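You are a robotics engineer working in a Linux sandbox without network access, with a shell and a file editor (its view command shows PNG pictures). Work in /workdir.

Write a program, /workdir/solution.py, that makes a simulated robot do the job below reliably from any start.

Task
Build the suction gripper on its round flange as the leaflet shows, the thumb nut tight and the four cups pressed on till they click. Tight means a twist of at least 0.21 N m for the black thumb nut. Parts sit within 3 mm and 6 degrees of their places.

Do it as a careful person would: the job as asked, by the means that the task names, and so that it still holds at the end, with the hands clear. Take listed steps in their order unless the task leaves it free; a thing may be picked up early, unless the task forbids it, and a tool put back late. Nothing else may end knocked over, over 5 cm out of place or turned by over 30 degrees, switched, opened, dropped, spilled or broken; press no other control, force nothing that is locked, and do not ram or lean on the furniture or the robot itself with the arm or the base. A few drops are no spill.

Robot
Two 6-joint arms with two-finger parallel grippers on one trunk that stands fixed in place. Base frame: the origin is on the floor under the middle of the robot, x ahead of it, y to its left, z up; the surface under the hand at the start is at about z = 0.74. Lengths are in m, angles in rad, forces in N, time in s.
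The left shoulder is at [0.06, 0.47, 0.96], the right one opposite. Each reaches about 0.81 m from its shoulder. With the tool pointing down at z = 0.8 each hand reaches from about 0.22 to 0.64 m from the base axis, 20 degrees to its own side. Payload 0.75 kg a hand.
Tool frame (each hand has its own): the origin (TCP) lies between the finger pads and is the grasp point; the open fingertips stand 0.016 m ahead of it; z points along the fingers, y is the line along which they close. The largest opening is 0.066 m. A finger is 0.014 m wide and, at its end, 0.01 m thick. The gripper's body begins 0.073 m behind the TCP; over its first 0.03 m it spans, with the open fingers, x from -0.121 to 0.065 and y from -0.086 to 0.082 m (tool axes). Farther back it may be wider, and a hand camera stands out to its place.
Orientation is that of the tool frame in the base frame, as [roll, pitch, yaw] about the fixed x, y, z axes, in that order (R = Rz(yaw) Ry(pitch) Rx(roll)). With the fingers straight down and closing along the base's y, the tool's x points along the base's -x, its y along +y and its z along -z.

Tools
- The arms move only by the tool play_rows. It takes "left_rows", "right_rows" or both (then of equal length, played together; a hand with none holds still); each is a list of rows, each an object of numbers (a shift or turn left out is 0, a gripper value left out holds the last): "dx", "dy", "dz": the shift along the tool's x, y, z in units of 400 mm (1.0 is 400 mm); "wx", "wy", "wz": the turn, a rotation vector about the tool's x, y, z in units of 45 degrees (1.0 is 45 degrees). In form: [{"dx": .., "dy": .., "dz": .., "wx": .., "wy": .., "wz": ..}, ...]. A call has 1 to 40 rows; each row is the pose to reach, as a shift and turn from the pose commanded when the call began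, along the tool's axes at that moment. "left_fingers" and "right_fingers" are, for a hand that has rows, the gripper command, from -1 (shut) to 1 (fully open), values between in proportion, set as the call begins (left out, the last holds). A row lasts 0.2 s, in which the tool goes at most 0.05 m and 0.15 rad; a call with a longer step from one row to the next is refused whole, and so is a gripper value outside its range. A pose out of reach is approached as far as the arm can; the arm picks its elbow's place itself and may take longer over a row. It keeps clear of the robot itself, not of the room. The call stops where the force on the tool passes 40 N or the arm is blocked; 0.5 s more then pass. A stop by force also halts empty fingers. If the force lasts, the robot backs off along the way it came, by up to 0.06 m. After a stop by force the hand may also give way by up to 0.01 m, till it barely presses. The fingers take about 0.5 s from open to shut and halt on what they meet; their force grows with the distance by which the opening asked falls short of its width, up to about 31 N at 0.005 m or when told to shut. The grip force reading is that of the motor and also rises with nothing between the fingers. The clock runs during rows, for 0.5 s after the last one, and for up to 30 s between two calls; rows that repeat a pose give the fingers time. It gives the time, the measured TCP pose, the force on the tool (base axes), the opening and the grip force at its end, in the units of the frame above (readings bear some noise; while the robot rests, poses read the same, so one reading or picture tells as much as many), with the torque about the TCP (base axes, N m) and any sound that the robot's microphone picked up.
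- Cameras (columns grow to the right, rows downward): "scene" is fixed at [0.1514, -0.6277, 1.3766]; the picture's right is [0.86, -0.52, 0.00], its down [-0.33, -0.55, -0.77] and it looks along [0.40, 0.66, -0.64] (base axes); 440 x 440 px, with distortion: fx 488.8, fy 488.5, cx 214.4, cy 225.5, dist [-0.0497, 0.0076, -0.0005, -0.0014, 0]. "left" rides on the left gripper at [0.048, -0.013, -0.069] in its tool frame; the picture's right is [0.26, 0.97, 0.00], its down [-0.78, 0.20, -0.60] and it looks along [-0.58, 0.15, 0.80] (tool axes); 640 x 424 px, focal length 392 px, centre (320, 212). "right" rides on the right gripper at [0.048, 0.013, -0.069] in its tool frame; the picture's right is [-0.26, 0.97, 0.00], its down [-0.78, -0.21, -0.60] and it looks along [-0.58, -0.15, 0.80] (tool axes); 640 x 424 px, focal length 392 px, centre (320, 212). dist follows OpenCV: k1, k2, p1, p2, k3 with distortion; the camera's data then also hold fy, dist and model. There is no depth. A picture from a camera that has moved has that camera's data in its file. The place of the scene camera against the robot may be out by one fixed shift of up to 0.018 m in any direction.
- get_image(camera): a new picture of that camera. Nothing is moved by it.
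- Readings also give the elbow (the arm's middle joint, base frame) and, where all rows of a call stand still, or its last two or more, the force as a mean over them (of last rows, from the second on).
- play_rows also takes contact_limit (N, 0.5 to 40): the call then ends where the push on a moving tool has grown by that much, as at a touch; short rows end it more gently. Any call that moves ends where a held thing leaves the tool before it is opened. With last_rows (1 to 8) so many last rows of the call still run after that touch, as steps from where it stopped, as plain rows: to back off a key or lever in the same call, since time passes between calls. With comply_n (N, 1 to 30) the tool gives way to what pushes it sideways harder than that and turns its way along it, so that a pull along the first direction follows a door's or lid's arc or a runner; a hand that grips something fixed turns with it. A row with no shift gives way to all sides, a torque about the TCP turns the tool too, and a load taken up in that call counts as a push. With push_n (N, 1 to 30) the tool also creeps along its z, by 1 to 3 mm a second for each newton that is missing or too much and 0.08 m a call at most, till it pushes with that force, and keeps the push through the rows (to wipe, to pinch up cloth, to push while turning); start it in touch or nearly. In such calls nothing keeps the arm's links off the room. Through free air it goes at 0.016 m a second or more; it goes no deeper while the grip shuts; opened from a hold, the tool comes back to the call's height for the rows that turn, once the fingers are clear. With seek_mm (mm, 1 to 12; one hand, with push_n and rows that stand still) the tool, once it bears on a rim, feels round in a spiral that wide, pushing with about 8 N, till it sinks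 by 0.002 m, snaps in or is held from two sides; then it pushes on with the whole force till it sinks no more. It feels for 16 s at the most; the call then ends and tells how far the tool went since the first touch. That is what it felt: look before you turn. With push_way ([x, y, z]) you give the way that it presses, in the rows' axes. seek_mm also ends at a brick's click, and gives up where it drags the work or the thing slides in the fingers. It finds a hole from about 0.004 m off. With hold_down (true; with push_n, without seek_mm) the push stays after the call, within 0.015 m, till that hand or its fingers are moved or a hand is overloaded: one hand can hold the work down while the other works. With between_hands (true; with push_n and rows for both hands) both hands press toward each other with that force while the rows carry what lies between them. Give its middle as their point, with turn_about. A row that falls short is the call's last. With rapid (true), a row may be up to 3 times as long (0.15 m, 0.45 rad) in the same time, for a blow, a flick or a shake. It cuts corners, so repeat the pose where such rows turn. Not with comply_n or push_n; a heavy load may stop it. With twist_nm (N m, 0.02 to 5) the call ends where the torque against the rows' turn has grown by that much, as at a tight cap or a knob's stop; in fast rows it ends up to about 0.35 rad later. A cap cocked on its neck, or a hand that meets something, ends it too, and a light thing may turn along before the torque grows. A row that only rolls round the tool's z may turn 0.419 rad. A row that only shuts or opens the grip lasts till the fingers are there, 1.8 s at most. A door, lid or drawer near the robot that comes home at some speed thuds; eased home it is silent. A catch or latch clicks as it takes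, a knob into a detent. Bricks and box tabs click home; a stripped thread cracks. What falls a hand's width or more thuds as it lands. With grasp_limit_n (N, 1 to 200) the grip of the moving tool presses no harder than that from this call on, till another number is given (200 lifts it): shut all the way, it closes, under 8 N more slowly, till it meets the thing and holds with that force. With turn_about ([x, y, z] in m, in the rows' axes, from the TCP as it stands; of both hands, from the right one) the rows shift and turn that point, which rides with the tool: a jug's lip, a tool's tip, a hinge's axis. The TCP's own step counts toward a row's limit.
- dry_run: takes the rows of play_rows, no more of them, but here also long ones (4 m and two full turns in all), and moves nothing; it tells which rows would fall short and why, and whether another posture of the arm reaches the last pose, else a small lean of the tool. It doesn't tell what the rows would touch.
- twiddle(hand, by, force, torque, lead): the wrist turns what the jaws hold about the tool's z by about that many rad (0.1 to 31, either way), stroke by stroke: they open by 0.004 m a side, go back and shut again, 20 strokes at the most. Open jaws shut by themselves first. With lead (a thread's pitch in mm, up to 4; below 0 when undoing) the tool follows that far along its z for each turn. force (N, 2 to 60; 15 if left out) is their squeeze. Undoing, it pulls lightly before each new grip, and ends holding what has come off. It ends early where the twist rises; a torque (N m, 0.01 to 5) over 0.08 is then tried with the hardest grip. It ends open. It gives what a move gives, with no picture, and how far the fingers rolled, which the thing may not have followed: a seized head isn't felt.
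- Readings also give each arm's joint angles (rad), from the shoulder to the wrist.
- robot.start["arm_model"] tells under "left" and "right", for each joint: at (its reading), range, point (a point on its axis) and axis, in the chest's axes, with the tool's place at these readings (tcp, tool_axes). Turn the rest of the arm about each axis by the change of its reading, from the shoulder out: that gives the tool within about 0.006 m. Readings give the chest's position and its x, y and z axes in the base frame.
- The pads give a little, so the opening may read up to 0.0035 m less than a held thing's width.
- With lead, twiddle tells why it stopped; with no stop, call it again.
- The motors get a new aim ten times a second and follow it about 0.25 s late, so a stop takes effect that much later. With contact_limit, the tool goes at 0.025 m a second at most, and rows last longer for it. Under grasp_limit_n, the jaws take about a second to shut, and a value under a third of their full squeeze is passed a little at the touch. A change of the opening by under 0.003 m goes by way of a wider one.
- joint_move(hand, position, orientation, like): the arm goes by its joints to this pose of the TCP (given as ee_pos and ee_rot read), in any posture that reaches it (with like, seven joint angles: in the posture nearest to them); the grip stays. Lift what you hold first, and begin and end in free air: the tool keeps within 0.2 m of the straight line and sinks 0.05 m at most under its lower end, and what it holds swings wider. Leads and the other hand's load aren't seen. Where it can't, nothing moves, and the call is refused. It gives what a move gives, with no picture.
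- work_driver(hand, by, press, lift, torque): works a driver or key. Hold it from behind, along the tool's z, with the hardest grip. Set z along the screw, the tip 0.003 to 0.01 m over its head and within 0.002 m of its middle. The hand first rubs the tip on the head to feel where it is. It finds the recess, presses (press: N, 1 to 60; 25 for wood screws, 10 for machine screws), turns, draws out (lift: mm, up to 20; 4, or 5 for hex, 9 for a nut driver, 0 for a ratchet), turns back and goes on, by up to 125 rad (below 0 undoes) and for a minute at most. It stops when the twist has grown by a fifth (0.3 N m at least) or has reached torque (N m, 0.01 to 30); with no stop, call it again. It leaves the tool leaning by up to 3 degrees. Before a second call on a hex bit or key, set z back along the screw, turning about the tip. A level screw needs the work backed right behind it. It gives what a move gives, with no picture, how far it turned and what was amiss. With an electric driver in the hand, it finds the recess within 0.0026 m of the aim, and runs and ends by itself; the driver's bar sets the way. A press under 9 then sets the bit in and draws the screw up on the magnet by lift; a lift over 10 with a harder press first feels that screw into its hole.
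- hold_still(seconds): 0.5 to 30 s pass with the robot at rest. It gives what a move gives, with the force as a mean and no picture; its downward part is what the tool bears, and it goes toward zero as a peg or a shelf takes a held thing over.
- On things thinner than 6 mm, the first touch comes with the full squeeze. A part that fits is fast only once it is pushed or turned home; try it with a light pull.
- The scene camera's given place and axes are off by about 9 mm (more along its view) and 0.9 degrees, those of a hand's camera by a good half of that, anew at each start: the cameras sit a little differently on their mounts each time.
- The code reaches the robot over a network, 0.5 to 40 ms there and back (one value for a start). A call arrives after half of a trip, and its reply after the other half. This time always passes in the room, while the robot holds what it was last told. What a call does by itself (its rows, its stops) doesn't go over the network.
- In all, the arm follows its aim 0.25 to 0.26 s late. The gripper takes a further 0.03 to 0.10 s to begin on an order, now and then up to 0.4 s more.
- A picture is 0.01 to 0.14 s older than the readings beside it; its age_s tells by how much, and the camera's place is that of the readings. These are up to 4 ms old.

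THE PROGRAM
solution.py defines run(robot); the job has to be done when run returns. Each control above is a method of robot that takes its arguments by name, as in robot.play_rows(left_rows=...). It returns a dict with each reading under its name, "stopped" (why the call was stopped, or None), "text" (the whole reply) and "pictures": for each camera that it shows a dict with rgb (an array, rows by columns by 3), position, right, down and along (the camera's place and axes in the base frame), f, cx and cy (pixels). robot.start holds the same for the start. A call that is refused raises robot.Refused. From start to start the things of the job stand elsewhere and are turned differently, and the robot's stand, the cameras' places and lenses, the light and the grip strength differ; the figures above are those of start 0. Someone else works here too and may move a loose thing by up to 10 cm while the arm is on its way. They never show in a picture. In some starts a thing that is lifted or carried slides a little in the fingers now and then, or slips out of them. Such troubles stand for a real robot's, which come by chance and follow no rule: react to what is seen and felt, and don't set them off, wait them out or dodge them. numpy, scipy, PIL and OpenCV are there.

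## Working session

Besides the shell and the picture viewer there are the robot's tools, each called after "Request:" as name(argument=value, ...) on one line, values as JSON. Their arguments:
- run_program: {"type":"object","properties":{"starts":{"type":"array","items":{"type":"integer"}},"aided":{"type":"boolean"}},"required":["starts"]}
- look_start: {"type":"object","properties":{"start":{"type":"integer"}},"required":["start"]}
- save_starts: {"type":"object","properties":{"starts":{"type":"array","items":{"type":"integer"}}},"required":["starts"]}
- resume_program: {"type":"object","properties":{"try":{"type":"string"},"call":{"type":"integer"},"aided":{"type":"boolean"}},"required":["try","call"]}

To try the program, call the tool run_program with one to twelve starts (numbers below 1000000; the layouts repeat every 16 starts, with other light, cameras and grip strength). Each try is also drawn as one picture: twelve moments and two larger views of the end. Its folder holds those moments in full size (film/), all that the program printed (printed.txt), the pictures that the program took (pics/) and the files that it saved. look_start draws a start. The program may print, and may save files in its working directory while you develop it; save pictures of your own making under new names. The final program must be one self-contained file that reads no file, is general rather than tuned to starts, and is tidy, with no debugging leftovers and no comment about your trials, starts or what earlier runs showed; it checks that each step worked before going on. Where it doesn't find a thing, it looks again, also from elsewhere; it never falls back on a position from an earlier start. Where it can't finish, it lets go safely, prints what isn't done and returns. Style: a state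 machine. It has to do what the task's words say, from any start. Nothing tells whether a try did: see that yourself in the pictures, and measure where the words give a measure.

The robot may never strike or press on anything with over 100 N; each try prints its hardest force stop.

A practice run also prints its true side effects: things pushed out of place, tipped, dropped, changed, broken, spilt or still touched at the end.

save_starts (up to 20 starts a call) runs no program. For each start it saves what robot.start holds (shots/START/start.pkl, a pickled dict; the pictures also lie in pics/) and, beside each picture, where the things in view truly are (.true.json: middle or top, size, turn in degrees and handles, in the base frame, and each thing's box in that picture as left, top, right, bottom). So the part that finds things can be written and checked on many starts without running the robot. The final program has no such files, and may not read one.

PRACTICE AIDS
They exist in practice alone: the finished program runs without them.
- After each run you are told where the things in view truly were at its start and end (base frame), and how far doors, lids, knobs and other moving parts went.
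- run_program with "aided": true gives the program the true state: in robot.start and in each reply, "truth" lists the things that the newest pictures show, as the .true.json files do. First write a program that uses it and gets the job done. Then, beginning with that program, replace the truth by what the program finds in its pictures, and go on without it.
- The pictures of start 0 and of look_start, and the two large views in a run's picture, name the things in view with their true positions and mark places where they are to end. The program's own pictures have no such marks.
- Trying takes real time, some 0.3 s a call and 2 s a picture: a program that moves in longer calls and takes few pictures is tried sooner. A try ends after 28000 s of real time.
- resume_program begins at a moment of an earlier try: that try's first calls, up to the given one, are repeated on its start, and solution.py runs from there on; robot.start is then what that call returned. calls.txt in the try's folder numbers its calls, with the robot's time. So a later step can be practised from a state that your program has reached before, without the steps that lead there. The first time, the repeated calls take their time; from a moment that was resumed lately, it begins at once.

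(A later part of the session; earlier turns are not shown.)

```bash
cd /workdir; cat src/a_math.py src/b_shapes.py
```

```text
"""Builds the suction gripper: pins, gasket, frame, washer, thumb nut, four cups.

Lengths are in mm and angles in rad; poses are 4x4 matrices in the base frame.
The hand cameras find the parts by fitting their edges. The same fits calibrate
the arms, whose readings are off by several degrees. A state machine (Job) then
mounts one part after the other and checks each by sight and by feel.
"""
import math
from collections import Counter
from contextlib import contextmanager
from dataclasses import dataclass, field, replace
from itertools import product

import cv2
import numpy as np

# ---------------------------------------------------------------- poses

UP = np.array([0.0, 0.0, 1.0])
DOWN = np.diag([-1.0, 1.0, -1.0])   # fingers straight down, camera towards -x
deg = math.radians
norm = np.linalg.norm


def rot_x(a):
    c, s = math.cos(a), math.sin(a)
    return np.array([[1, 0, 0], [0, c, -s], [0, s, c]])


def rot_y(a):
    c, s = math.cos(a), math.sin(a)
    return np.array([[c, 0, s], [0, 1, 0], [-s, 0, c]])


def rot_z(a):
    c, s = math.cos(a), math.sin(a)
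    return np.array([[c, -s, 0], [s, c, 0], [0, 0, 1]])


def rot(vector):
    return cv2.Rodrigues(np.asarray(vector, float))[0]


def rotvec(R):
    v = np.array([R[2, 1] - R[1, 2], R[0, 2] - R[2, 0], R[1, 0] - R[0, 1]]) / 2
    angle = math.atan2(norm(v), (np.trace(R) - 1) / 2)
    if angle > 3:
        return cv2.Rodrigues(np.ascontiguousarray(R))[0].ravel()
    return v / np.sinc(angle / math.pi)


def pose(R=None, p=(0, 0, 0)):
    T = np.eye(4)
    if R is not None:
        T[:3, :3] = R
    T[:3, 3] = p
    return T


def inv(T):
    return pose(T[:3, :3].T, -T[:3, :3].T @ T[:3, 3])


def apply(T, points):
    return np.asarray(points) @ T[:3, :3].T + T[:3, 3]


def shifted(T, by):
    return pose(T[:3, :3], T[:3, 3] + by)


def nudged(T, twist):
    """T shifted by twist[:3] and turned by twist[3:] about its origin, in the outer axes."""
    return pose(rot(twist[3:]) @ T[:3, :3], T[:3, 3] + twist[:3])


def gap(A, B):
    """The twist that nudges A to B."""
    return np.r_[B[:3, 3] - A[:3, 3], rotvec(B[:3, :3] @ A[:3, :3].T)]


def carry(a, b):
    """The matrix that turns a small twist about the point a into the same one about b."""
    A = np.eye(6)
    A[:3, 3:] = -np.cross(np.eye(3), b - a)
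    return A


def unit(v):
    return v / (norm(v, axis=-1, keepdims=True) + 1e-12)


def wrap(a, period=2 * math.pi):
    return (a + period / 2) % period - period / 2


def heading(v):
    return math.atan2(v[1], v[0])


def lean_of(T):
    """The angle between the z of T and the vertical."""
    return math.acos(np.clip(T[2, 2], -1, 1))


def turn_onto(a, b):
    """The least rotation that takes the unit vector a to b."""
    axis = np.cross(a, b)
    if norm(axis) < 1e-9:
        return np.eye(3) if a @ b > 0 else rot(unit(np.cross(a, [0.6, 0.8, 0.0])) * math.pi)
    return rot(unit(axis) * math.atan2(norm(axis), a @ b))


# ---------------------------------------------------------------- kinematics

SHOULDER = {"left": np.array([60.0, 470.0, 960.0]), "right": np.array([60.0, -470.0, 960.0])}
UPPER_ARM = np.array([59.6, 0.0, 300.0])
FOREARM = 300.0
WRIST_TO_TCP = 199.8
JOINT_LOW = np.array([-3.05, -1.81, 0.035, -3.05, -1.83, -3.05])
JOINT_HIGH = np.array([3.05, 1.22, 3.10, 3.05, 2.19, 3.05])


def forward(side, q):
    """The TCP pose for the six joint angles."""
    R = rot_z(q[0]) @ rot_y(q[1])
    p = SHOULDER[side] + R @ UPPER_ARM
    R = R @ rot_y(q[2])
    p = p + R[:, 2] * FOREARM
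    R = R @ rot_z(q[3]) @ rot_y(q[4]) @ rot_z(q[5])
    return pose(R, p + R[:, 2] * WRIST_TO_TCP)


def inverse(side, T):
    """Joint angles with the elbow up and the wrist bent down; a far pose gives a straight arm."""
    w = T[:3, 3] - WRIST_TO_TCP * T[:3, 2] - SHOULDER[side]
    upper, crank = norm(UPPER_ARM), math.atan2(UPPER_ARM[0], UPPER_ARM[2])
    bend = math.acos(np.clip((w @ w - upper ** 2 - FOREARM ** 2) / (2 * upper * FOREARM), -1, 1))
    waist = heading(w)
    shoulder = (math.atan2(math.hypot(w[0], w[1]), w[2]) - crank
                - math.atan2(FOREARM * math.sin(bend), upper + FOREARM * math.cos(bend)))
    M = (rot_z(waist) @ rot_y(shoulder + bend + crank)).T @ T[:3, :3]
    return np.array([waist, shoulder, bend + crank, math.atan2(M[1, 2], M[0, 2]),
                     math.acos(np.clip(M[2, 2], -1, 1)), math.atan2(M[2, 1], -M[2, 0])])


def read_pose(reply, side):
    roll, pitch, yaw = reply[side + "_ee_rot"]
    return pose(rot_z(yaw) @ rot_y(pitch) @ rot_x(roll), np.array(reply[side + "_ee_pos"]) * 1000)


# ---------------------------------------------------------------- shapes


def ring(x, y, z, r, spacing=2.0):
    """Points and tangents of a level circle."""
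    n = max(14, int(2 * math.pi * r / spacing))
    a = (np.arange(n) + 0.5) * 2 * math.pi / n
    return np.c_[x + r * np.cos(a), y + r * np.sin(a), z + 0 * a, -np.sin(a), np.cos(a), 0 * a]


def line(a, b, spacing=2.5):
    """Points and tangents of a straight edge."""
    a, b = np.array(a, float), np.array(b, float)
    n = max(2, int(norm(b - a) / spacing))
    u = (np.arange(n)[:, None] + 0.5) / n
    return np.c_[a + (b - a) * u, np.tile(unit(b - a), (n, 1))]


def outline(x0, x1, y0, y1, z, spacing=2.5):
    c = [(x0, y0, z), (x1, y0, z), (x1, y1, z), (x0, y1, z)]
    return np.vstack([line(c[i - 1], c[i], spacing) for i in range(4)])


def uprights(x0, x1, y0, y1, z0, z1):
    return np.vstack([line((x, y, z0), (x, y, z1)) for x in (x0, x1) for y in (y0, y1)])


class Shape:
    """A solid of boxes (x0, x1, y0, y1, z0, z1) and cones (x, y, r0, r1, z0, z1), and its edges."""

    def __init__(self, edges, boxes=(), cones=(), period=0.0, bore=np.zeros((0, 6))):
        self.edges = np.vstack(edges)
        self.bore = bore        # an edge at the bottom of a funnel in its top
        self.boxes = np.array(boxes, float).reshape(-1, 6)
        self.cones = np.array(cones, float).reshape(-1, 6)
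        self.period = period    # the turn after which it looks the same; 0 if it is round
        skins = [np.vstack([outline(*b[:4], z, 5)[:, :3] for z in b[4:]]) for b in self.boxes]
        skins += [np.vstack([ring(x, y, z0, r0)[:, :3], ring(x, y, z1, r1)[:, :3]])
                  for x, y, r0, r1, z0, z1 in self.cones]
        self.flanks = np.array([(x, y, r0 + (r1 - r0) * (z - z0) / (z1 - z0), z, (r1 - r0) / (z1 - z0))
                                for x, y, r0, r1, z0, z1 in self.cones if z1 - z0 > 4.5
                                for z in np.arange(z0 + 0.8, z1 - 0.5, 1.5)]).reshape(-1, 5).T
        self.skins = skins
        self.skin = np.vstack(skins)
        self.height = self.skin[:, 2].max()
        self.radius = norm(self.skin[:, :2], axis=1).max()
        self.middle = np.array([0, 0, self.height / 2])
        self.size = math.hypot(self.radius, self.height / 2)

    def contours(self, eye):
        """The fixed edges and the silhouette lines of the cones that the eye sees."""
        x, y, r, z, slope = self.flanks
        ex, ey = eye[0] - x, eye[1] - y
        cosine = (r + slope * (eye[2] - z)) / (np.hypot(ex, ey) + 1e-9)
        angles = np.arctan2(ey, ex) + np.array([[-1], [1]]) * np.arccos(np.minimum(np.maximum(cosine, -1), 1))
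        c, s = np.cos(angles), np.sin(angles)
        flanks = np.stack([x + r * c, y + r * s, z + 0 * c, slope * c, slope * s, 1 + 0 * c], -1)
        edges = np.concatenate([self.edges, *flanks[:, np.abs(cosine) < 1]])
        return np.concatenate([edges[~self.hides(edges[:, :3], eye)],
                               self.bore[unit(eye - self.bore[:, :3])[:, 2] > 0.6]])

    def hides(self, points, eye, skin=0.06):
        """Which points this solid hides from the eye."""
        p = points.T
        d = eye[:, None] - p + 1e-9
        hidden = np.zeros(len(points), bool)
        if len(self.boxes):
            t0, t1 = (self.boxes[:, ::2, None] + skin - p) / d, (self.boxes[:, 1::2, None] - skin - p) / d
            near, far = np.minimum(t0, t1).max(1), np.maximum(t0, t1).min(1)
            hidden |= (np.maximum(near, 0) < np.minimum(far, 1)).any(0)
        if len(self.cones):
            x, y, r0, r1, z0, z1 = self.cones.T[:, :, None]
            t0, t1 = (z0 + skin - p[2]) / d[2], (z1 - skin - p[2]) / d[2]
            near, far = np.maximum(np.minimum(t0, t1), 0), np.minimum(np.maximum(t0, t1), 1)
            slope = (r1 - r0) / (z1 - z0)
            x, y, r, dr = p[0] - x, p[1] - y, r0 - skin + slope * (p[2] - z0), slope * d[2]
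            a, b, c = d[0] ** 2 + d[1] ** 2 - dr ** 2, x * d[0] + y * d[1] - r * dr, x * x + y * y - r * r
            t = np.array([near, far, np.minimum(np.maximum(-b / (a + 1e-9), near), far)])
            hidden |= ((near < far) & (((a * t + 2 * b) * t + c).min(0) < 0)).any(0)
        return hidden

    def distance(self, points, skip=0):
        """Roughly how far the points are from the solid, leaving out its first few boxes."""
        best = np.full(len(points), np.inf)
        for b in self.boxes[skip:]:
            best = np.minimum(best, norm(np.maximum(np.maximum(b[::2] - points, points - b[1::2]), 0), axis=1))
        for x, y, r0, r1, z0, z1 in self.cones:
            z = np.clip(points[:, 2], z0, z1)
            out = np.hypot(points[:, 0] - x, points[:, 1] - y) - r0 - (r1 - r0) * (z - z0) / (z1 - z0)
            best = np.minimum(best, np.hypot(np.maximum(out, 0), points[:, 2] - z))
        return best


HOLE_X = 27.0       # the pins stand this far to either side of the stud
BLOCK_TOP = 42.0
STUD_TOP = 74.0
BARBS = [(x, y) for x in (-55.0, 55.0) for y in (-34.0, 34.0)]
BOARD_PEGS = [(x, 30.0) for x in (-75.0, -25.0, 25.0, 75.0)]

SHAPES = {
    "flange": Shape(
        [ring(0, 0, 9.6, 51.7, 3.5), outline(-38, 38, -19.9, 19.9, BLOCK_TOP), uprights(-38, 38, -19.9, 19.9, 12, 40)]
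        + [ring(x, 0, BLOCK_TOP, 4.2, 1.3) for x in (-HOLE_X, HOLE_X)]
        + [ring(x, y, 11.2, 4.85) for x in (-20, 20) for y in (-36, 36)],
        boxes=[(-38, 38, -19.9, 19.9, 9.6, BLOCK_TOP)],
        cones=[(0, 0, 51.7, 51.7, 0, 9.6), (0, 0, 3.7, 3.7, BLOCK_TOP, STUD_TOP)], period=math.pi),
    "pin": Shape([ring(0, 0, 30, 2.85, 1), ring(0, 0, 29, 3.95, 1.2), ring(0, 0, 1, 3.95), ring(0, 0, 0, 2.85)],
                 cones=[(0, 0, 2.85, 3.95, 0, 1), (0, 0, 3.95, 3.95, 1, 29), (0, 0, 3.95, 2.85, 29, 30)]),
    "gasket": Shape(
        [outline(-37.8, 37.8, -16.8, 16.8, 3.9)] + [ring(x, 0, 3.9, 4.75, 1.5) for x in (-HOLE_X, 0, HOLE_X)],
        boxes=[(-37.8, 37.8, -16.8, 16.8, 0, 3.9)], period=math.pi),
    "frame": Shape(
        [line((-45, y, 11.3), (45, y, 11.3)) for y in (-15.9, 15.9)]
        + [line((s * 64.8, -45.7, 11.3), (s * 64.8, 45.7, 11.3)) for s in (-1, 1)]
        + [line((s * 45, t * 16, 11.3), (s * 45, t * 45.7, 11.3)) for s in (-1, 1) for t in (-1, 1)]
        + [line((s * 45, t * 45.7, 11.3), (s * 64.8, t * 45.7, 11.3)) for s in (-1, 1) for t in (-1, 1)]
        + [ring(x, 0, 11.3, 4.5, 1.3) for x in (-HOLE_X, 0, HOLE_X)]
        + [ring(x, y, 35.3, 3.4) for x, y in BARBS],
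        boxes=[(-45, 45, -15.9, 15.9, 0, 11.3), (-64.8, -45, -45.7, 45.7, 0, 11.3), (45, 64.8, -45.7, 45.7, 0, 11.3)],
        cones=[c for x, y in BARBS for c in ((x, y, 6.05, 6.05, 17, 24.9), (x, y, 3.4, 3.4, 24.9, 35.3),
                                             (x, y, 7.5, 7.5, 12.6, 17))], period=math.pi),
    "washer": Shape([ring(0, 0, 4, 12, 1.5), ring(0, 0, 4, 4.1, 1.2)], cones=[(0, 0, 12, 12, 0, 4)]),
    "nut": Shape([ring(0, 0, 15, 15.7), ring(0, 0, 3.5, 15.7), ring(0, 0, 0, 8.3), ring(0, 0, 15, 4, 1.2),
                  ring(0, 0, 0, 4, 1.2)], cones=[(0, 0, 15.7, 15.7, 3.5, 15), (0, 0, 8.3, 8.3, 0, 3.5)]),
    "cup": Shape([ring(0, 0, 27.4, 16.6), ring(0, 0, 15.5, 14.2), ring(0, 0, 0, 8.35)],
                 cones=[(0, 0, 8.35, 8.35, 0, 12.5), (0, 0, 8.35, 14.2, 12.5, 15.5),
                        (0, 0, 14.2, 7.7, 15.5, 19.3), (0, 0, 7.7, 16.6, 19.3, 27.4)],
                 bore=ring(0, 0, 20.15, 2.9, 0.8)),
    "board": Shape(
        [outline(-100, 100, -60, 60, 8, 4), outline(-90, -0.2, -45, -21, 17.8, 4), outline(46, 57.7, -52, -15, 17.8, 4)]
        + [ring(x, -33, 17.8, 4.5) for x in (-70, -25)],
        boxes=[(-100, 100, -60, 60, 0, 8), (-90, -0.2, -45, -21, 8, 17.8), (46, 57.7, -52, -15, 8, 17.8)],
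        cones=[(x, y, 3.5, 3.5, 8, 17.8) for x, y in BOARD_PEGS], period=2 * math.pi),
    "rest": Shape([outline(-21.9, 21.9, -19.8, 19.8, 13.8), uprights(-21.9, 21.9, -19.8, 19.8, 0, 13.8)],
                  boxes=[(-21.9, 21.9, -19.8, 19.8, 0, 13.8)], period=math.pi),
}


@dataclass
class Kind:
    """How things of one kind show in a picture, and how they may lie."""
    count: int
    colour: str
    level: float        # the height of the coloured patch
    area: float         # and its size
    tips: tuple = ()    # the angles (degrees) by which one may lie tipped, besides upright
    clear: float = 0.7          # the support beyond which no other pose need be tried
    off_colour: float = 0.3     # what an edge counts that lacks the colour


KINDS = {
    "board": Kind(1, "wood", 8, 24000),
    "flange": Kind(1, "metal", 14, 9500),
    "frame": Kind(1, "blue", 9, 7200, (12, 25, 90, 180), 0.55, 0.6),
    "gasket": Kind(1, "red", 5, 2500, (15, 30, 45, 65)),
    "cup": Kind(4, "orange", 19, 1050, (70, 180, 35, 110, 145)),
    "rest": Kind(1, "wood", 9, 2200, (), 0.6),
    "nut": Kind(1, "black", 9, 1000, (90, 180, 20, 45), 0.55, 0.7),
    "washer": Kind(1, "metal", 3, 450, (20, 45, 70)),
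    "pin": Kind(2, "metal", 29.5, 55, (90, 65), 0.5, 0.8),
}


@dataclass(eq=False)
class Thing:
    kind: str
    pose: np.ndarray
    tipped: bool = False
    faint: bool = False     # whether it is known to show badly from close by
    riders: list = field(default_factory=list)      # the parts mounted on it

    @property
    def shape(self):
        return SHAPES[self.kind]

    @property
    def middle(self):
        return apply(self.pose, self.shape.middle)

    @property
    def skin(self):
        return apply(self.pose, self.shape.skin)

    @property
    def group(self):
        return [self] + self.riders

    def distance(self, points, skip=0):
        return self.shape.distance(apply(inv(self.pose), points), skip)

    def put(self, T):
        """Gives the thing a new pose; its riders go along."""
        motion = T @ inv(self.pose)
        for thing in self.riders:
            thing.pose = motion @ thing.pose
        self.pose = T


# One finger in the tool frame, with y counted from its pad: its corners and its sharpest edges.
TIP = np.array([3.3, 0.0, 16.2])    # the middle between the fingertips
FINGER = np.array([(-1.6, 0, 16.2), (8.3, 0, 16.2), (8.3, 2, 16.2), (-1.6, 2, 16.2), (14.3, 15.3, -14),
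                   (-28.4, 7.4, -58), (8.3, 7.4, -58), (23, 34.7, -58), (-28.4, 34.7, -58)])
FINGER_EDGES = np.vstack([line((-2.3, 0.15, 14.2), (-18.29, 4.6, -30), 1.5), line((0, 0, 16.24), (7, 0, 16.24), 0.6),
                          line((8.87, 3.33, 13), (14.25, 15.25, -14), 1.2)])


def both_fingers(points, opening):
    """Points of one finger (with or without tangents), placed on either finger."""
    placed = points.copy()
    placed[:, 1] += opening / 2
    return placed, placed * np.array([1, -1, 1, 1, -1, 1])[:points.shape[1]]
```

```bash
cd /workdir; cat src/c_view.py
```

```text
# ---------------------------------------------------------------- pictures and edge fitting


TABLE = 740.0
CELL = 2.0      # the chart is a picture of the table from above, with columns along x and rows along y
CHART_FROM, CHART_SIZE = np.array([120.0, -620.0]), (370, 620)
CHART_X, CHART_Y = (CHART_FROM[k] + CELL * np.arange(CHART_SIZE[k]) for k in (0, 1))


@dataclass
class Match:
    """Model points, the picture edges found for them, and those edges' normals."""
    points: np.ndarray
    found: np.ndarray
    normals: np.ndarray
    tried: int


class View:
    """One picture of a hand camera, with the joint readings at which it was taken."""

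    def __init__(self, picture, side, joints, opening):
        self.side, self.joints, self.opening = side, joints, opening
        self.rgb = np.ascontiguousarray(picture["rgb"])
        self.f = picture["f"]
        self.centre = np.array([picture["cx"], picture["cy"]]) - 0.5
        self.size = np.array(self.rgb.shape[1::-1])
        self.camera = np.eye(4)
        self.tool = np.eye(4)
        self.blind = np.zeros(self.rgb.shape[:2], bool)
        self.slip = np.zeros(6)     # what the camera's pose differs by from the arm's model
        self.white = np.ones(3)     # what the camera reads for a grey as light as the mat
        self.smooth = cv2.GaussianBlur(np.sqrt(self.rgb.astype(np.float32) + 8) * 22, (0, 0), 0.7)
        self._flow, self._colours = {}, {}

    def cover_fingers(self):
        cover = np.zeros(self.blind.shape, np.uint8)
        for corners in both_fingers(FINGER, self.opening):
            hull = cv2.convexHull(np.rint(self.project(apply(self.tool, corners))).astype(np.int32))
            cv2.fillConvexPoly(cover, hull, 1)
        self.blind = cv2.dilate(cover, np.ones((7, 7), np.uint8)) > 0

    def cover(self, things):
        self.blind = self.blind | self.silhouettes(things, 4)
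        self._flow, self._colours = {}, {}

    def mat_white(self):
        """The white balance that the green mat gives, if enough of it is in view."""
        r, g, b = np.moveaxis(self.rgb[::6, ::6].astype(float), 2, 0)
        mat = (g > 1.1 * r) & (g > 1.02 * b) & (g > 50)
        return np.median(np.c_[r[mat], g[mat], b[mat]], 0) / (0.81, 1, 0.85) if mat.mean() > 0.08 else None

    def coloured(self, name):
        if not self._colours:
            r, g, b = np.moveaxis(cv2.GaussianBlur(self.rgb, (0, 0), 1.0) / self.white.astype(np.float32), 2, 0)
            grey = (np.abs(r - g) < 0.1 * g + 0.02) & (np.abs(b - g) < 0.13 * g + 0.02)
            self._colours = {
                "mat": (g > 1.11 * r) & (g > 1.05 * b),
                "orange": (r > 1.24 * g) & (b < (0.4 + 0.12 * g) * g) & (r > 0.4),
                "red": (r > 1.75 * g) & (b > 0.6 * g) & (r > 0.35),
                "blue": (b > 1.3 * g) & (b > 1.7 * r) & (b > 0.25),
                "wood": (r > 1.1 * g) & (r < 1.7 * g) & (b > 0.47 * g) & (b < 0.85 * g),
                "black": grey & (g < 0.72),
                "metal": grey & (g > 0.5)}
        return self._colours[name] & ~self.blind

    def tint(self, colour):
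        """2 on or next to that colour, 0 behind the fingers, 1 elsewhere."""
        if ("tint", colour) not in self._colours:
            grown = cv2.dilate(self.coloured(colour).astype(np.uint8), np.ones((7, 7), np.uint8))
            self._colours["tint", colour] = (grown + 1) * ~self.blind
        return self._colours["tint", colour]

    @property
    def eye(self):
        return self.camera[:3, 3]

    def pixels(self, local):
        return self.centre + self.f * local[..., :2] / np.maximum(local[..., 2:], 1.0)

    def project(self, points):
        return self.pixels(apply(inv(self.camera), points))

    def rays(self, uv):
        uv = np.asarray(uv, float)
        return np.concatenate([(uv - self.centre) / self.f, np.ones_like(uv[..., :1])], -1) @ self.camera[:3, :3].T

    def on_level(self, uv, z):
        """Where the rays through the pixels meet the level z."""
        d = self.rays(uv)
        return self.eye + d * (z - self.eye[2]) / np.minimum(d[..., 2:], -1e-3)

    def at(self, image, uv):
        ij = np.minimum(np.maximum(uv + 0.5, 0), self.size - 1).astype(int)
        return image[ij[..., 1], ij[..., 0]]

    def shows(self, uv, margin=3):
        """Which pixels are in the picture and not behind a finger."""
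        return ((uv > margin) & (uv < self.size - 1 - margin)).all(-1) & ~self.at(self.blind, uv)

    def flow(self, blur):
        """Edge directions as complex numbers of twice the angle; their size is 1 on clear edges."""
        if blur not in self._flow:
            gx = cv2.Sobel(self.smooth, cv2.CV_32F, 1, 0) / 8
            gy = cv2.Sobel(self.smooth, cv2.CV_32F, 0, 1) / 8
            xx, xy, yy = (cv2.GaussianBlur(a.sum(2), (0, 0), blur) for a in (gx * gx, gx * gy, gy * gy))
            self._flow[blur] = ((xx - yy + 2j * xy) / (xx + yy + 16 / blur) * ~self.blind).astype(np.complex64)
        return self._flow[blur]

    def trace(self, edges, T):
        """Pixels and picture normals of edge points that are given in the frame T."""
        local = inv(self.camera) @ T
        uv = self.pixels(apply(local, edges[:, :3]))
        along = unit(self.pixels(apply(local, edges[:, :3] + 0.1 * edges[:, 3:])) - uv)
        return uv, along[:, ::-1] * (-1, 1)

    def facing(self, thing, others=()):
        """The edge points of the thing that neither it nor the others hide."""
        edges = thing.shape.contours(apply(inv(thing.pose), self.eye))
        for other in self.in_front(thing, others):
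            into = inv(other.pose)
            edges = edges[~other.shape.hides(apply(into @ thing.pose, edges[:, :3]), apply(into, self.eye))]
        return edges[apply(inv(self.camera) @ thing.pose, edges[:, :3])[:, 2] > 30]

    def in_front(self, thing, others):
        """Those of the others that may hide some of the thing."""
        things = [thing] + [other for other in others if other is not thing]
        rays = np.array([t.middle for t in things]) - self.eye
        spread = np.array([t.shape.size for t in things]) / norm(rays, axis=1)
        overlap = norm(unit(rays) - unit(rays[0]), axis=1) < 1.1 * (spread + spread[0])
        return [other for other, near in zip(things[1:], overlap[1:]) if near]

    def match(self, edges, T, reach):
        """Looks across each edge, up to reach pixels, for the nearest clear step in colour."""
        uv, normals = self.trace(edges, T)
        seen = self.shows(uv)
        edges, uv, normals = edges[seen], uv[seen], normals[seen]
        if not len(uv):
            return Match(edges[:, :3], uv, normals, 0)
        steps = np.arange(-reach - 1, reach + 1.01, 0.5)
        grid = (uv[:, None] + normals[:, None] * steps[:, None]).astype(np.float32)
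        along = (normals[:, None, ::-1] * (-1, 1)).astype(np.float32)
        profile = sum(cv2.remap(self.smooth, grid + k * along, None, cv2.INTER_LINEAR,
                                borderMode=cv2.BORDER_REPLICATE) for k in (-1, 0, 1)) / 3
        slope, steps = norm(profile[:, 2:] - profile[:, :-2], axis=2), steps[1:-1]
        peak = slope[:, 1:-1] * ((slope[:, 1:-1] >= slope[:, 2:]) & (slope[:, 1:-1] >= slope[:, :-2]))
        best = (np.minimum(peak, 25 + 0.1 * peak) * np.exp(-1.4 * (steps[1:-1] / reach) ** 2)).argmax(1)
        k = np.arange(len(best))
        a, b, c = slope[k, best], slope[k, best + 1], slope[k, best + 2]
        offset = steps[best + 1] + 0.5 * np.clip(0.5 * (a - c) / (a - 2 * b + c - 1e-9), -0.5, 0.5)
        found = uv + normals * offset[:, None]
        good = (peak[k, best] > 4.5) & self.shows(found)
        return Match(edges[good, :3], found[good], normals[good], len(uv))

    def misfit(self, match, T):
        """The pixel errors of a match, and their derivatives by a nudge of T."""
        arms = match.points @ T[:3, :3].T
        local = apply(inv(self.camera), arms + T[:3, 3])
        errors = ((self.pixels(local) - match.found) * match.normals).sum(1)
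        depth = local[:, 2:]
        slope = self.f / depth * np.c_[match.normals, -(match.normals * local[:, :2]).sum(1, keepdims=True) / depth]
        slope = slope @ self.camera[:3, :3].T
        return errors, np.c_[slope, np.cross(arms, slope)]

    def equations(self, match, T, scale):
        """Robust normal equations of a match for a nudge of T."""
        errors, J = self.misfit(match, T)
        weights = 1 / (1 + (errors / scale) ** 2) / (1 + scale ** 2)
        return J.T @ (J * weights[:, None]), J.T @ (weights * errors)

    def best_shift(self, edges, T, reach):
        """The score and the pixel shift at which the edges best line up with the picture."""
        uv, normals = self.trace(edges, T)
        near = (np.abs(uv - self.centre) < self.size / 2 + reach / 2).all(1)
        if near.sum() < 8:
            return 0.0, np.zeros(2)
        every = 1 + near.sum() // 250
        uv, normals = uv[near][::every], normals[near][::every]
        stride = 1 if reach <= 12 else 2
        steps = np.arange(-reach, reach + 1, stride)
        pad = 2 * reach + 2
        flow = np.pad(self.flow(float(stride)), pad)
        ij = np.rint(uv).astype(int) + pad
        turn = ((normals[:, 0] - 1j * normals[:, 1]) ** 2).astype(np.complex64)
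        scores = np.einsum("k,kij->ij", turn, flow[ij[:, 1, None, None] + steps[:, None],
                                                   ij[:, 0, None, None] + steps]).real
        scores *= 1 - 0.08 * (steps[:, None] ** 2 + steps ** 2) / reach ** 2
        i, j = np.unravel_index(scores.argmax(), scores.shape)
        return float(scores[i, j]) * every, np.array([steps[j], steps[i]], float)

    def support(self, thing, others, offsets, blur):
        """For each offset of the thing: how many of its edge points the picture bears out, and how many it shows."""
        edges = self.facing(thing, others)
        if not len(edges):
            return np.zeros((2, len(offsets)))
        edges = edges[::1 + len(edges) * len(offsets) // 12000]
        normals = self.trace(edges, thing.pose)[1]
        points = apply(inv(self.camera) @ thing.pose, edges[:, :3]).T.astype(np.float32)
        x, y, z = points[:, None] + (offsets @ self.camera[:3, :3]).T.astype(np.float32)[:, :, None]
        z = np.maximum(z, 1) / np.float32(self.f)
        u, v = x / z + np.float32(self.centre[0]), y / z + np.float32(self.centre[1])
        flow = cv2.remap(self.flow(blur).view(np.float32).reshape(*self.blind.shape, 2), u, v, cv2.INTER_NEAREST)
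        tint = cv2.remap(self.tint(KINDS[thing.kind].colour), u, v, cv2.INTER_NEAREST)
        weights = np.array([0, KINDS[thing.kind].off_colour, 1], np.float32)[tint]
        turn = (normals[:, 0] + 1j * normals[:, 1]) ** 2
        return ((flow[..., 0] * weights) @ turn.real + (flow[..., 1] * weights) @ turn.imag), (tint > 0).sum(1)

    def sees(self, thing):
        local = apply(inv(self.camera) @ thing.pose, thing.shape.skin[::5])
        return bool((self.shows(self.pixels(local)) & (local[:, 2] > 30) & (local[:, 2] < 520)).any())

    def silhouettes(self, things, margin):
        cover = np.zeros(self.blind.shape, np.uint8)
        for thing in filter(self.sees, things):
            for skin in thing.shape.skins:
                uv = np.clip(self.project(apply(thing.pose, skin)), -3000, 3000)
                cv2.fillConvexPoly(cover, cv2.convexHull(np.rint(uv).astype(np.int32)), 1)
        return cv2.dilate(cover, np.ones((2 * margin + 1,) * 2, np.uint8)) > 0

    def from_above(self, image, z):
        """The image laid out on the chart of the table, as if all in it were at the level z."""
        to_camera = inv(self.camera)[:3] @ np.array([[CELL, 0, CHART_FROM[0]], [0, CELL, CHART_FROM[1]],
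                                                     [0, 0, z], [0, 0, 1]])
        lens = np.array([[self.f, 0, self.centre[0]], [0, self.f, self.centre[1]], [0, 0, 1]])
        columns, rows = (np.arange(count, dtype=np.float32) for count in CHART_SIZE)
        a, b, c = to_camera[2].astype(np.float32)
        depth = a * columns + b * rows[:, None] + c
        laid = cv2.warpPerspective(image.astype(np.float32), lens @ to_camera, CHART_SIZE,
                                   flags=cv2.INTER_LINEAR | cv2.WARP_INVERSE_MAP)
        return laid * (np.maximum(np.minimum(2.6 - depth / 200, 1), 0) * (depth > 30))[..., None]

    def blobs(self, kind):
        """Middle pixels of the patches in full view that have the colour and size of that kind of thing."""
        looks = KINDS[kind]
        _, labels, stats, middles = cv2.connectedComponentsWithStats(self.coloured(looks.colour).astype(np.uint8))
        for k in np.flatnonzero(stats[1:, 4] > 20) + 1:
            a, b, c = self.on_level(middles[k] + [(0, 0), (1, 0), (0, 1)], TABLE + looks.level)
            if 0.6 < stats[k, 4] * norm(np.cross(b - a, c - a)) / looks.area < 1.7 and norm(a - self.eye) < 450:
                patch = (labels == k).astype(np.uint8)
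                rim = np.argwhere(cv2.dilate(patch, np.ones((9, 9), np.uint8)) > patch)[:, ::-1]
                if self.shows(rim, 0).all() and self.at(self.coloured("mat"), rim).mean() > 0.25:
                    yield middles[k]
```

```bash
cd /workdir; cat src/f_arm.py
```

```text
# ---------------------------------------------------------------- arms

# Spread of an arm's errors: base shift, base tilt, joint zeros, camera shift, camera turn.
ERROR_SPREAD = np.r_[6, 5, 2, np.radians([0.35, 0.35, 1.2, 0.15, 0.15, 3.5, 2.5, 1.5]),
                     7, 5, 7, np.radians([0.6, 0.6, 0.7])]
# How far each joint's aim has to lead it when it turns back, stands and turns on; and the misses not worth a move.
LEADS = np.array([[-3.3, -46, -12, -3, -4.5, -3.3], [0, -23, -4, 0, 0, 0], [3.3, -4, 3, 3, 4, 3.3]]) / 1000
NEAR_ENOUGH = np.array([1.2, 1.5, 1.5, 1, 1, 3]) / 1000
STIFFNESS = np.array([160, 230, 260, 50, 70, 20]) * 1000.0     # N mm a rad
WIDEST = 66.0
MOST_TWIST = 0.42   # N m
TOUCHING, PRESSING = 4.0, 8.0       # upward forces: one that is hardly the joints' friction, and one that surely isn't


class Arm:
    """One arm, moved in true coordinates by way of its calibration."""

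    def __init__(self, robot, side):
        self.robot, self.side = robot, side
        self.reply = robot.start
        self.errors = np.zeros(len(ERROR_SPREAD))
        self.expected = self.errors.copy()              # what is known of them before any part is seen
        self.certainty = np.diag(ERROR_SPREAD ** -2)
        self.white = np.full(3, 130.0)
        self.aim = self.joints      # the joint angles last commanded, as far as they are known
        self.load = 0.0             # the weight in the hand, if it is worth mentioning
        self.clicks = 0             # how many were heard while this arm was at work
        picture = robot.start["pictures"][side]
        u, _, v = np.linalg.svd(np.c_[picture["right"], picture["down"], picture["along"]])
        self.given_mount = inv(read_pose(robot.start, side)) @ pose(u @ v, np.array(picture["position"]) * 1000)

    # calibration

    def base(self, errors):
        R, shoulder = rot(np.r_[errors[3:5], 0]), SHOULDER[self.side]
        return pose(R, shoulder + errors[:3] - R @ shoulder)

    def tool_at(self, joints, errors=None):
        errors = self.errors if errors is None else errors
        return self.base(errors) @ forward(self.side, joints + errors[5:11])

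    def mount(self, errors=None):
        return nudged(self.given_mount, (self.errors if errors is None else errors)[11:])

    def sensitivity(self, joints):
        """How the camera's pose changes with each of the errors."""
        camera, steps = self.tool_at(joints) @ self.mount(), ERROR_SPREAD * 1e-3
        return np.array([gap(camera, self.tool_at(joints, e) @ self.mount(e))
                         for e in self.errors + np.diag(steps)]).T / steps

    def joints_for(self, T):
        return inverse(self.side, inv(self.base(self.errors)) @ T) - self.errors[5:11]

    def slopes(self, point):
        """For each joint, the twist that it gives the tool about that point of it."""
        q, at = self.joints, pose(None, point)
        return np.array([gap(self.tool_at(q) @ at, self.tool_at(q + step) @ at) for step in 1e-4 * np.eye(6)]).T * 1e4

    def slack(self, T):
        """How far the pose keeps the joints from their limits and the arm from being straight."""
        q = self.joints_for(T)
        return min((q - JOINT_LOW).min(), (JOINT_HIGH - q).min(), q[2] - 0.3, q[4] - 0.15)

    def facing(self, p, lean=0.0, roll=0.0):
        """The pose at p that leans away from the shoulder; at roll 0 the camera is on the shoulder's side."""
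        return pose(rot_z(heading(np.asarray(p) - SHOULDER[self.side])) @ rot_y(-lean) @ rot_z(roll) @ DOWN, p)

    # readings

    @property
    def joints(self):
        return inverse(self.side, read_pose(self.reply, self.side))

    @property
    def tool(self):
        return self.tool_at(self.joints)

    @property
    def opening(self):
        return self.reply[self.side + "_gripper_width"] * 1000

    @property
    def force(self):
        return np.array(self.reply[self.side + "_ft_force"])

    @property
    def torque(self):
        return np.array(self.reply[self.side + "_wrist_torque"])

    def listen(self, reply):
        self.clicks += any(sound in reply["text"].partition("heard:")[2] for sound in ("snap", "click"))
        return reply

    # motion

    def play(self, path, opening=None, **options):
        """Plays joint aims as rows. Returns False if a touch or a limit ended them early."""
        options = dict(options)
        if opening is not None:
            options[self.side + "_fingers"] = float(np.clip(2 * opening / WIDEST - 1, -1, 1))
        path = self.fill(path)
        while len(path):
            start, rows = inv(forward(self.side, self.aim)), []
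            for q in path[:40]:
                step = start @ forward(self.side, q)
                turn = rotvec(step[:3, :3])
                if rows and norm(turn) > 2.7:
                    break
                rows.append(dict(zip(("dx", "dy", "dz", "wx", "wy", "wz"),
                                     np.r_[step[:3, 3] / 400, turn / deg(45)].tolist())))
            self.reply = self.listen(self.robot.play_rows(**{self.side + "_rows": rows}, **options))
            if self.reply["stopped"] or "is now the measured" in self.reply["text"]:
                self.aim = self.joints
                return False
            self.aim, path = np.array(path[len(rows) - 1]), path[len(rows):]
        return True

    def fill(self, path):
        """The path with further aims put in wherever a step is too long for one row."""
        filled = [self.aim]
        for q in path:
            last = filled[-1]
            step = gap(forward(self.side, last), forward(self.side, q))
            count = math.ceil(max(norm(step[:3]) / 46, norm(step[3:]) / 0.14, 1))
            filled += [last + (q - last) * (k + 1) / count for k in range(count)]
        return filled[1:]

    def straight(self, start, end, pace=40.0):
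        """Joint aims that take the TCP along a straight line, at most pace mm a row."""
        A, B = self.tool_at(start), self.tool_at(end)
        swing = rotvec(turn_onto(A[:3, 2], B[:3, 2]))
        turn = norm(swing) + abs(end[5] - start[5]) + abs(end[0] - start[0]) + abs(end[3] - start[3])
        rise = (start[1] - end[1]) / 0.03 if self.load else 0
        count = math.ceil(max(norm(B[:3, 3] - A[:3, 3]) / pace, turn / 0.13, rise, 1))
        path = []
        for u in np.arange(1, count + 1) / count:
            q = self.joints_for(pose(rot(swing * u) @ A[:3, :3], A[:3, 3] + (B[:3, 3] - A[:3, 3]) * u))
            path.append(np.r_[q[:5], start[5] + (end[5] - start[5]) * u])
        return path

    def follow(self, path, push=None, **options):
        """Takes the joints along the path, leading each by as much as its friction holds it back.

        With a push (N) the shoulder bears down all the way, and the joints are braced for that much more force.
        """
        at, aims = self.joints, []
        brace = self.slopes(TIP)[2] * (self.load - (push or 0)) / STIFFNESS
        for q in path:
            way = (np.sign(q - at) * (np.abs(q - at) > NEAR_ENOUGH)).astype(int)
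            at = np.where(way, q, at)
            if push is not None:
                way[1] = 1
            leads = LEADS[way + 1, range(6)]
            leads[1] *= norm(forward(self.side, at)[:2, 3] - SHOULDER[self.side][:2]) / 500
            aims.append(at + leads + brace)
        if not self.play(aims + aims[-1:], **options):
            return False
        if self.force[2] + self.load < (PRESSING if push is None else TOUCHING):
            miss = self.joints - at     # it tells that the commanded pose is not quite where it was thought to be
            self.aim = self.aim + 0.6 * np.clip(miss, -0.03, 0.03) * ((way != 0) | (np.abs(miss) > 0.003))
        return True

    def move(self, *poses, pace=40.0, **options):
        path = [self.joints]
        for T in poses:
            path += self.straight(path[-1], self.joints_for(T), min(pace, 25) if self.load else pace)
        return self.heave(path[1:]) if self.load else self.follow(path[1:], **options)

    def heave(self, path):
        """Follows the path step by step and waits for the shoulder, which can only just raise a load."""
        for q in path:
            for _ in range(4):
                if not self.follow([q]):
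                    return False
                log('      heave', ((self.joints - q) * 1000).round(), 'z %.0f' % self.tool[2, 3], 'lev %.0f' % leverage(self, self.tool))  # dev
                if self.joints[1] < q[1] + 0.018:
                    break
            else:
                return False
        return True

    def steer(self, T, point, push=None, swings=np.zeros((1, 6))):
        """Takes a point of the tool down to where it is in the pose T, and then through the swings about there.

        Only the shoulder and the wrist move: they alone can make small steps without turning back far.
        """
        weights, level = np.array([1, 1, 1, 30, 30, 30]), [0, 1, 3, 4, 5]
        J = self.slopes(point) * weights[:, None]
        miss = gap(self.tool @ pose(None, point), T @ pose(None, point)) * weights
        down = max((np.linalg.pinv(J[:, [1, 3, 4, 5]]) @ miss)[0], 0)
        wrists = (miss - J[:, 1] * down + swings * weights)[:, level] @ np.linalg.pinv(J[level, 3:]).T
        return self.follow([self.joints + np.r_[0, down, 0, wrist] for wrist in wrists], push)

    def jump(self, T):
        """Goes to a pose in free air by the joints; after that the commanded pose is known exactly."""
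        self.aim = self.joints_for(T)
        T = forward(self.side, self.aim)
        angles = [math.atan2(T[2, 1], T[2, 2]), -math.asin(T[2, 0]), math.atan2(T[1, 0], T[0, 0])]
        self.reply = self.robot.joint_move(hand=self.side, position=(T[:3, 3] / 1000).tolist(), orientation=angles,
                                           like=self.reply[self.side + "_joint angles"])

    def roll(self, angle, pace, push):
        """Rolls the hand clockwise while it pushes down. Returns the twist that was reached."""
        turns = np.linspace(0, angle, 1 + math.ceil(angle / pace))
        free = self.follow([self.joints + np.r_[np.zeros(5), turn] for turn in turns], push, twist_nm=MOST_TWIST)
        log('   roll', free, 'q5 %.2f' % self.joints[5], 'z %.1f' % self.tool[2, 3], state(self), tail(self))  # dev
        return self.torque[2] if free else MOST_TWIST

    def grip(self, opening, rows=4):
        """Eases off whatever the tool presses on and sets the fingers."""
        self.follow([self.joints])
        self.follow([self.joints] * rows, opening=opening)

    def look(self):
        return self.view(self.listen(self.robot.get_image(camera=self.side))["pictures"][self.side])

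    def view(self, picture):
        view = View(picture, self.side, self.joints, self.opening)
        white = view.mat_white()
        view.white = self.white = self.white if white is None else white
        self.place(view)
        return view

    def place(self, view):
        view.tool = self.tool_at(view.joints)
        view.camera = view.tool @ self.mount()
        view.cover_fingers()
        view.camera = nudged(view.camera, view.slip)

    def find_mount(self, views):
        """Places the camera on the hand by the fully open fingers, which alone stay sharp in the mean picture."""
        mean = np.mean([view.rgb for view in views], 0).astype(np.uint8)
        view = View(dict(self.robot.start["pictures"][self.side], rgb=mean), self.side, self.joints, WIDEST)
        view.camera, tool = self.given_mount, np.eye(4)
        fingers = both_fingers(FINGER_EDGES, WIDEST)
        edges = np.vstack(fingers)
        uv, normals = view.trace(edges, tool)
        shifts = np.repeat([view.best_shift(finger, tool, 60)[1] for finger in fingers], len(FINGER_EDGES), 0)
        match = Match(edges[:, :3], uv + shifts, normals, len(edges))
        prior = np.diag(ERROR_SPREAD[11:] ** -2)
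        for reach in (60, 60, 12, 8, 5, 3, 2, 2):
            if reach < 60:
                match = view.match(edges, tool, reach)
            H, b = view.equations(match, tool, reach / 4)
            A = -carry(view.eye, np.zeros(3))
            self.errors[11:] -= np.linalg.solve(A.T @ H @ A + prior, A.T @ b + prior @ self.errors[11:])
            view.camera = self.mount()
        self.expected = self.errors.copy()
        self.certainty[11:, 11:] += A.T @ H @ A
```

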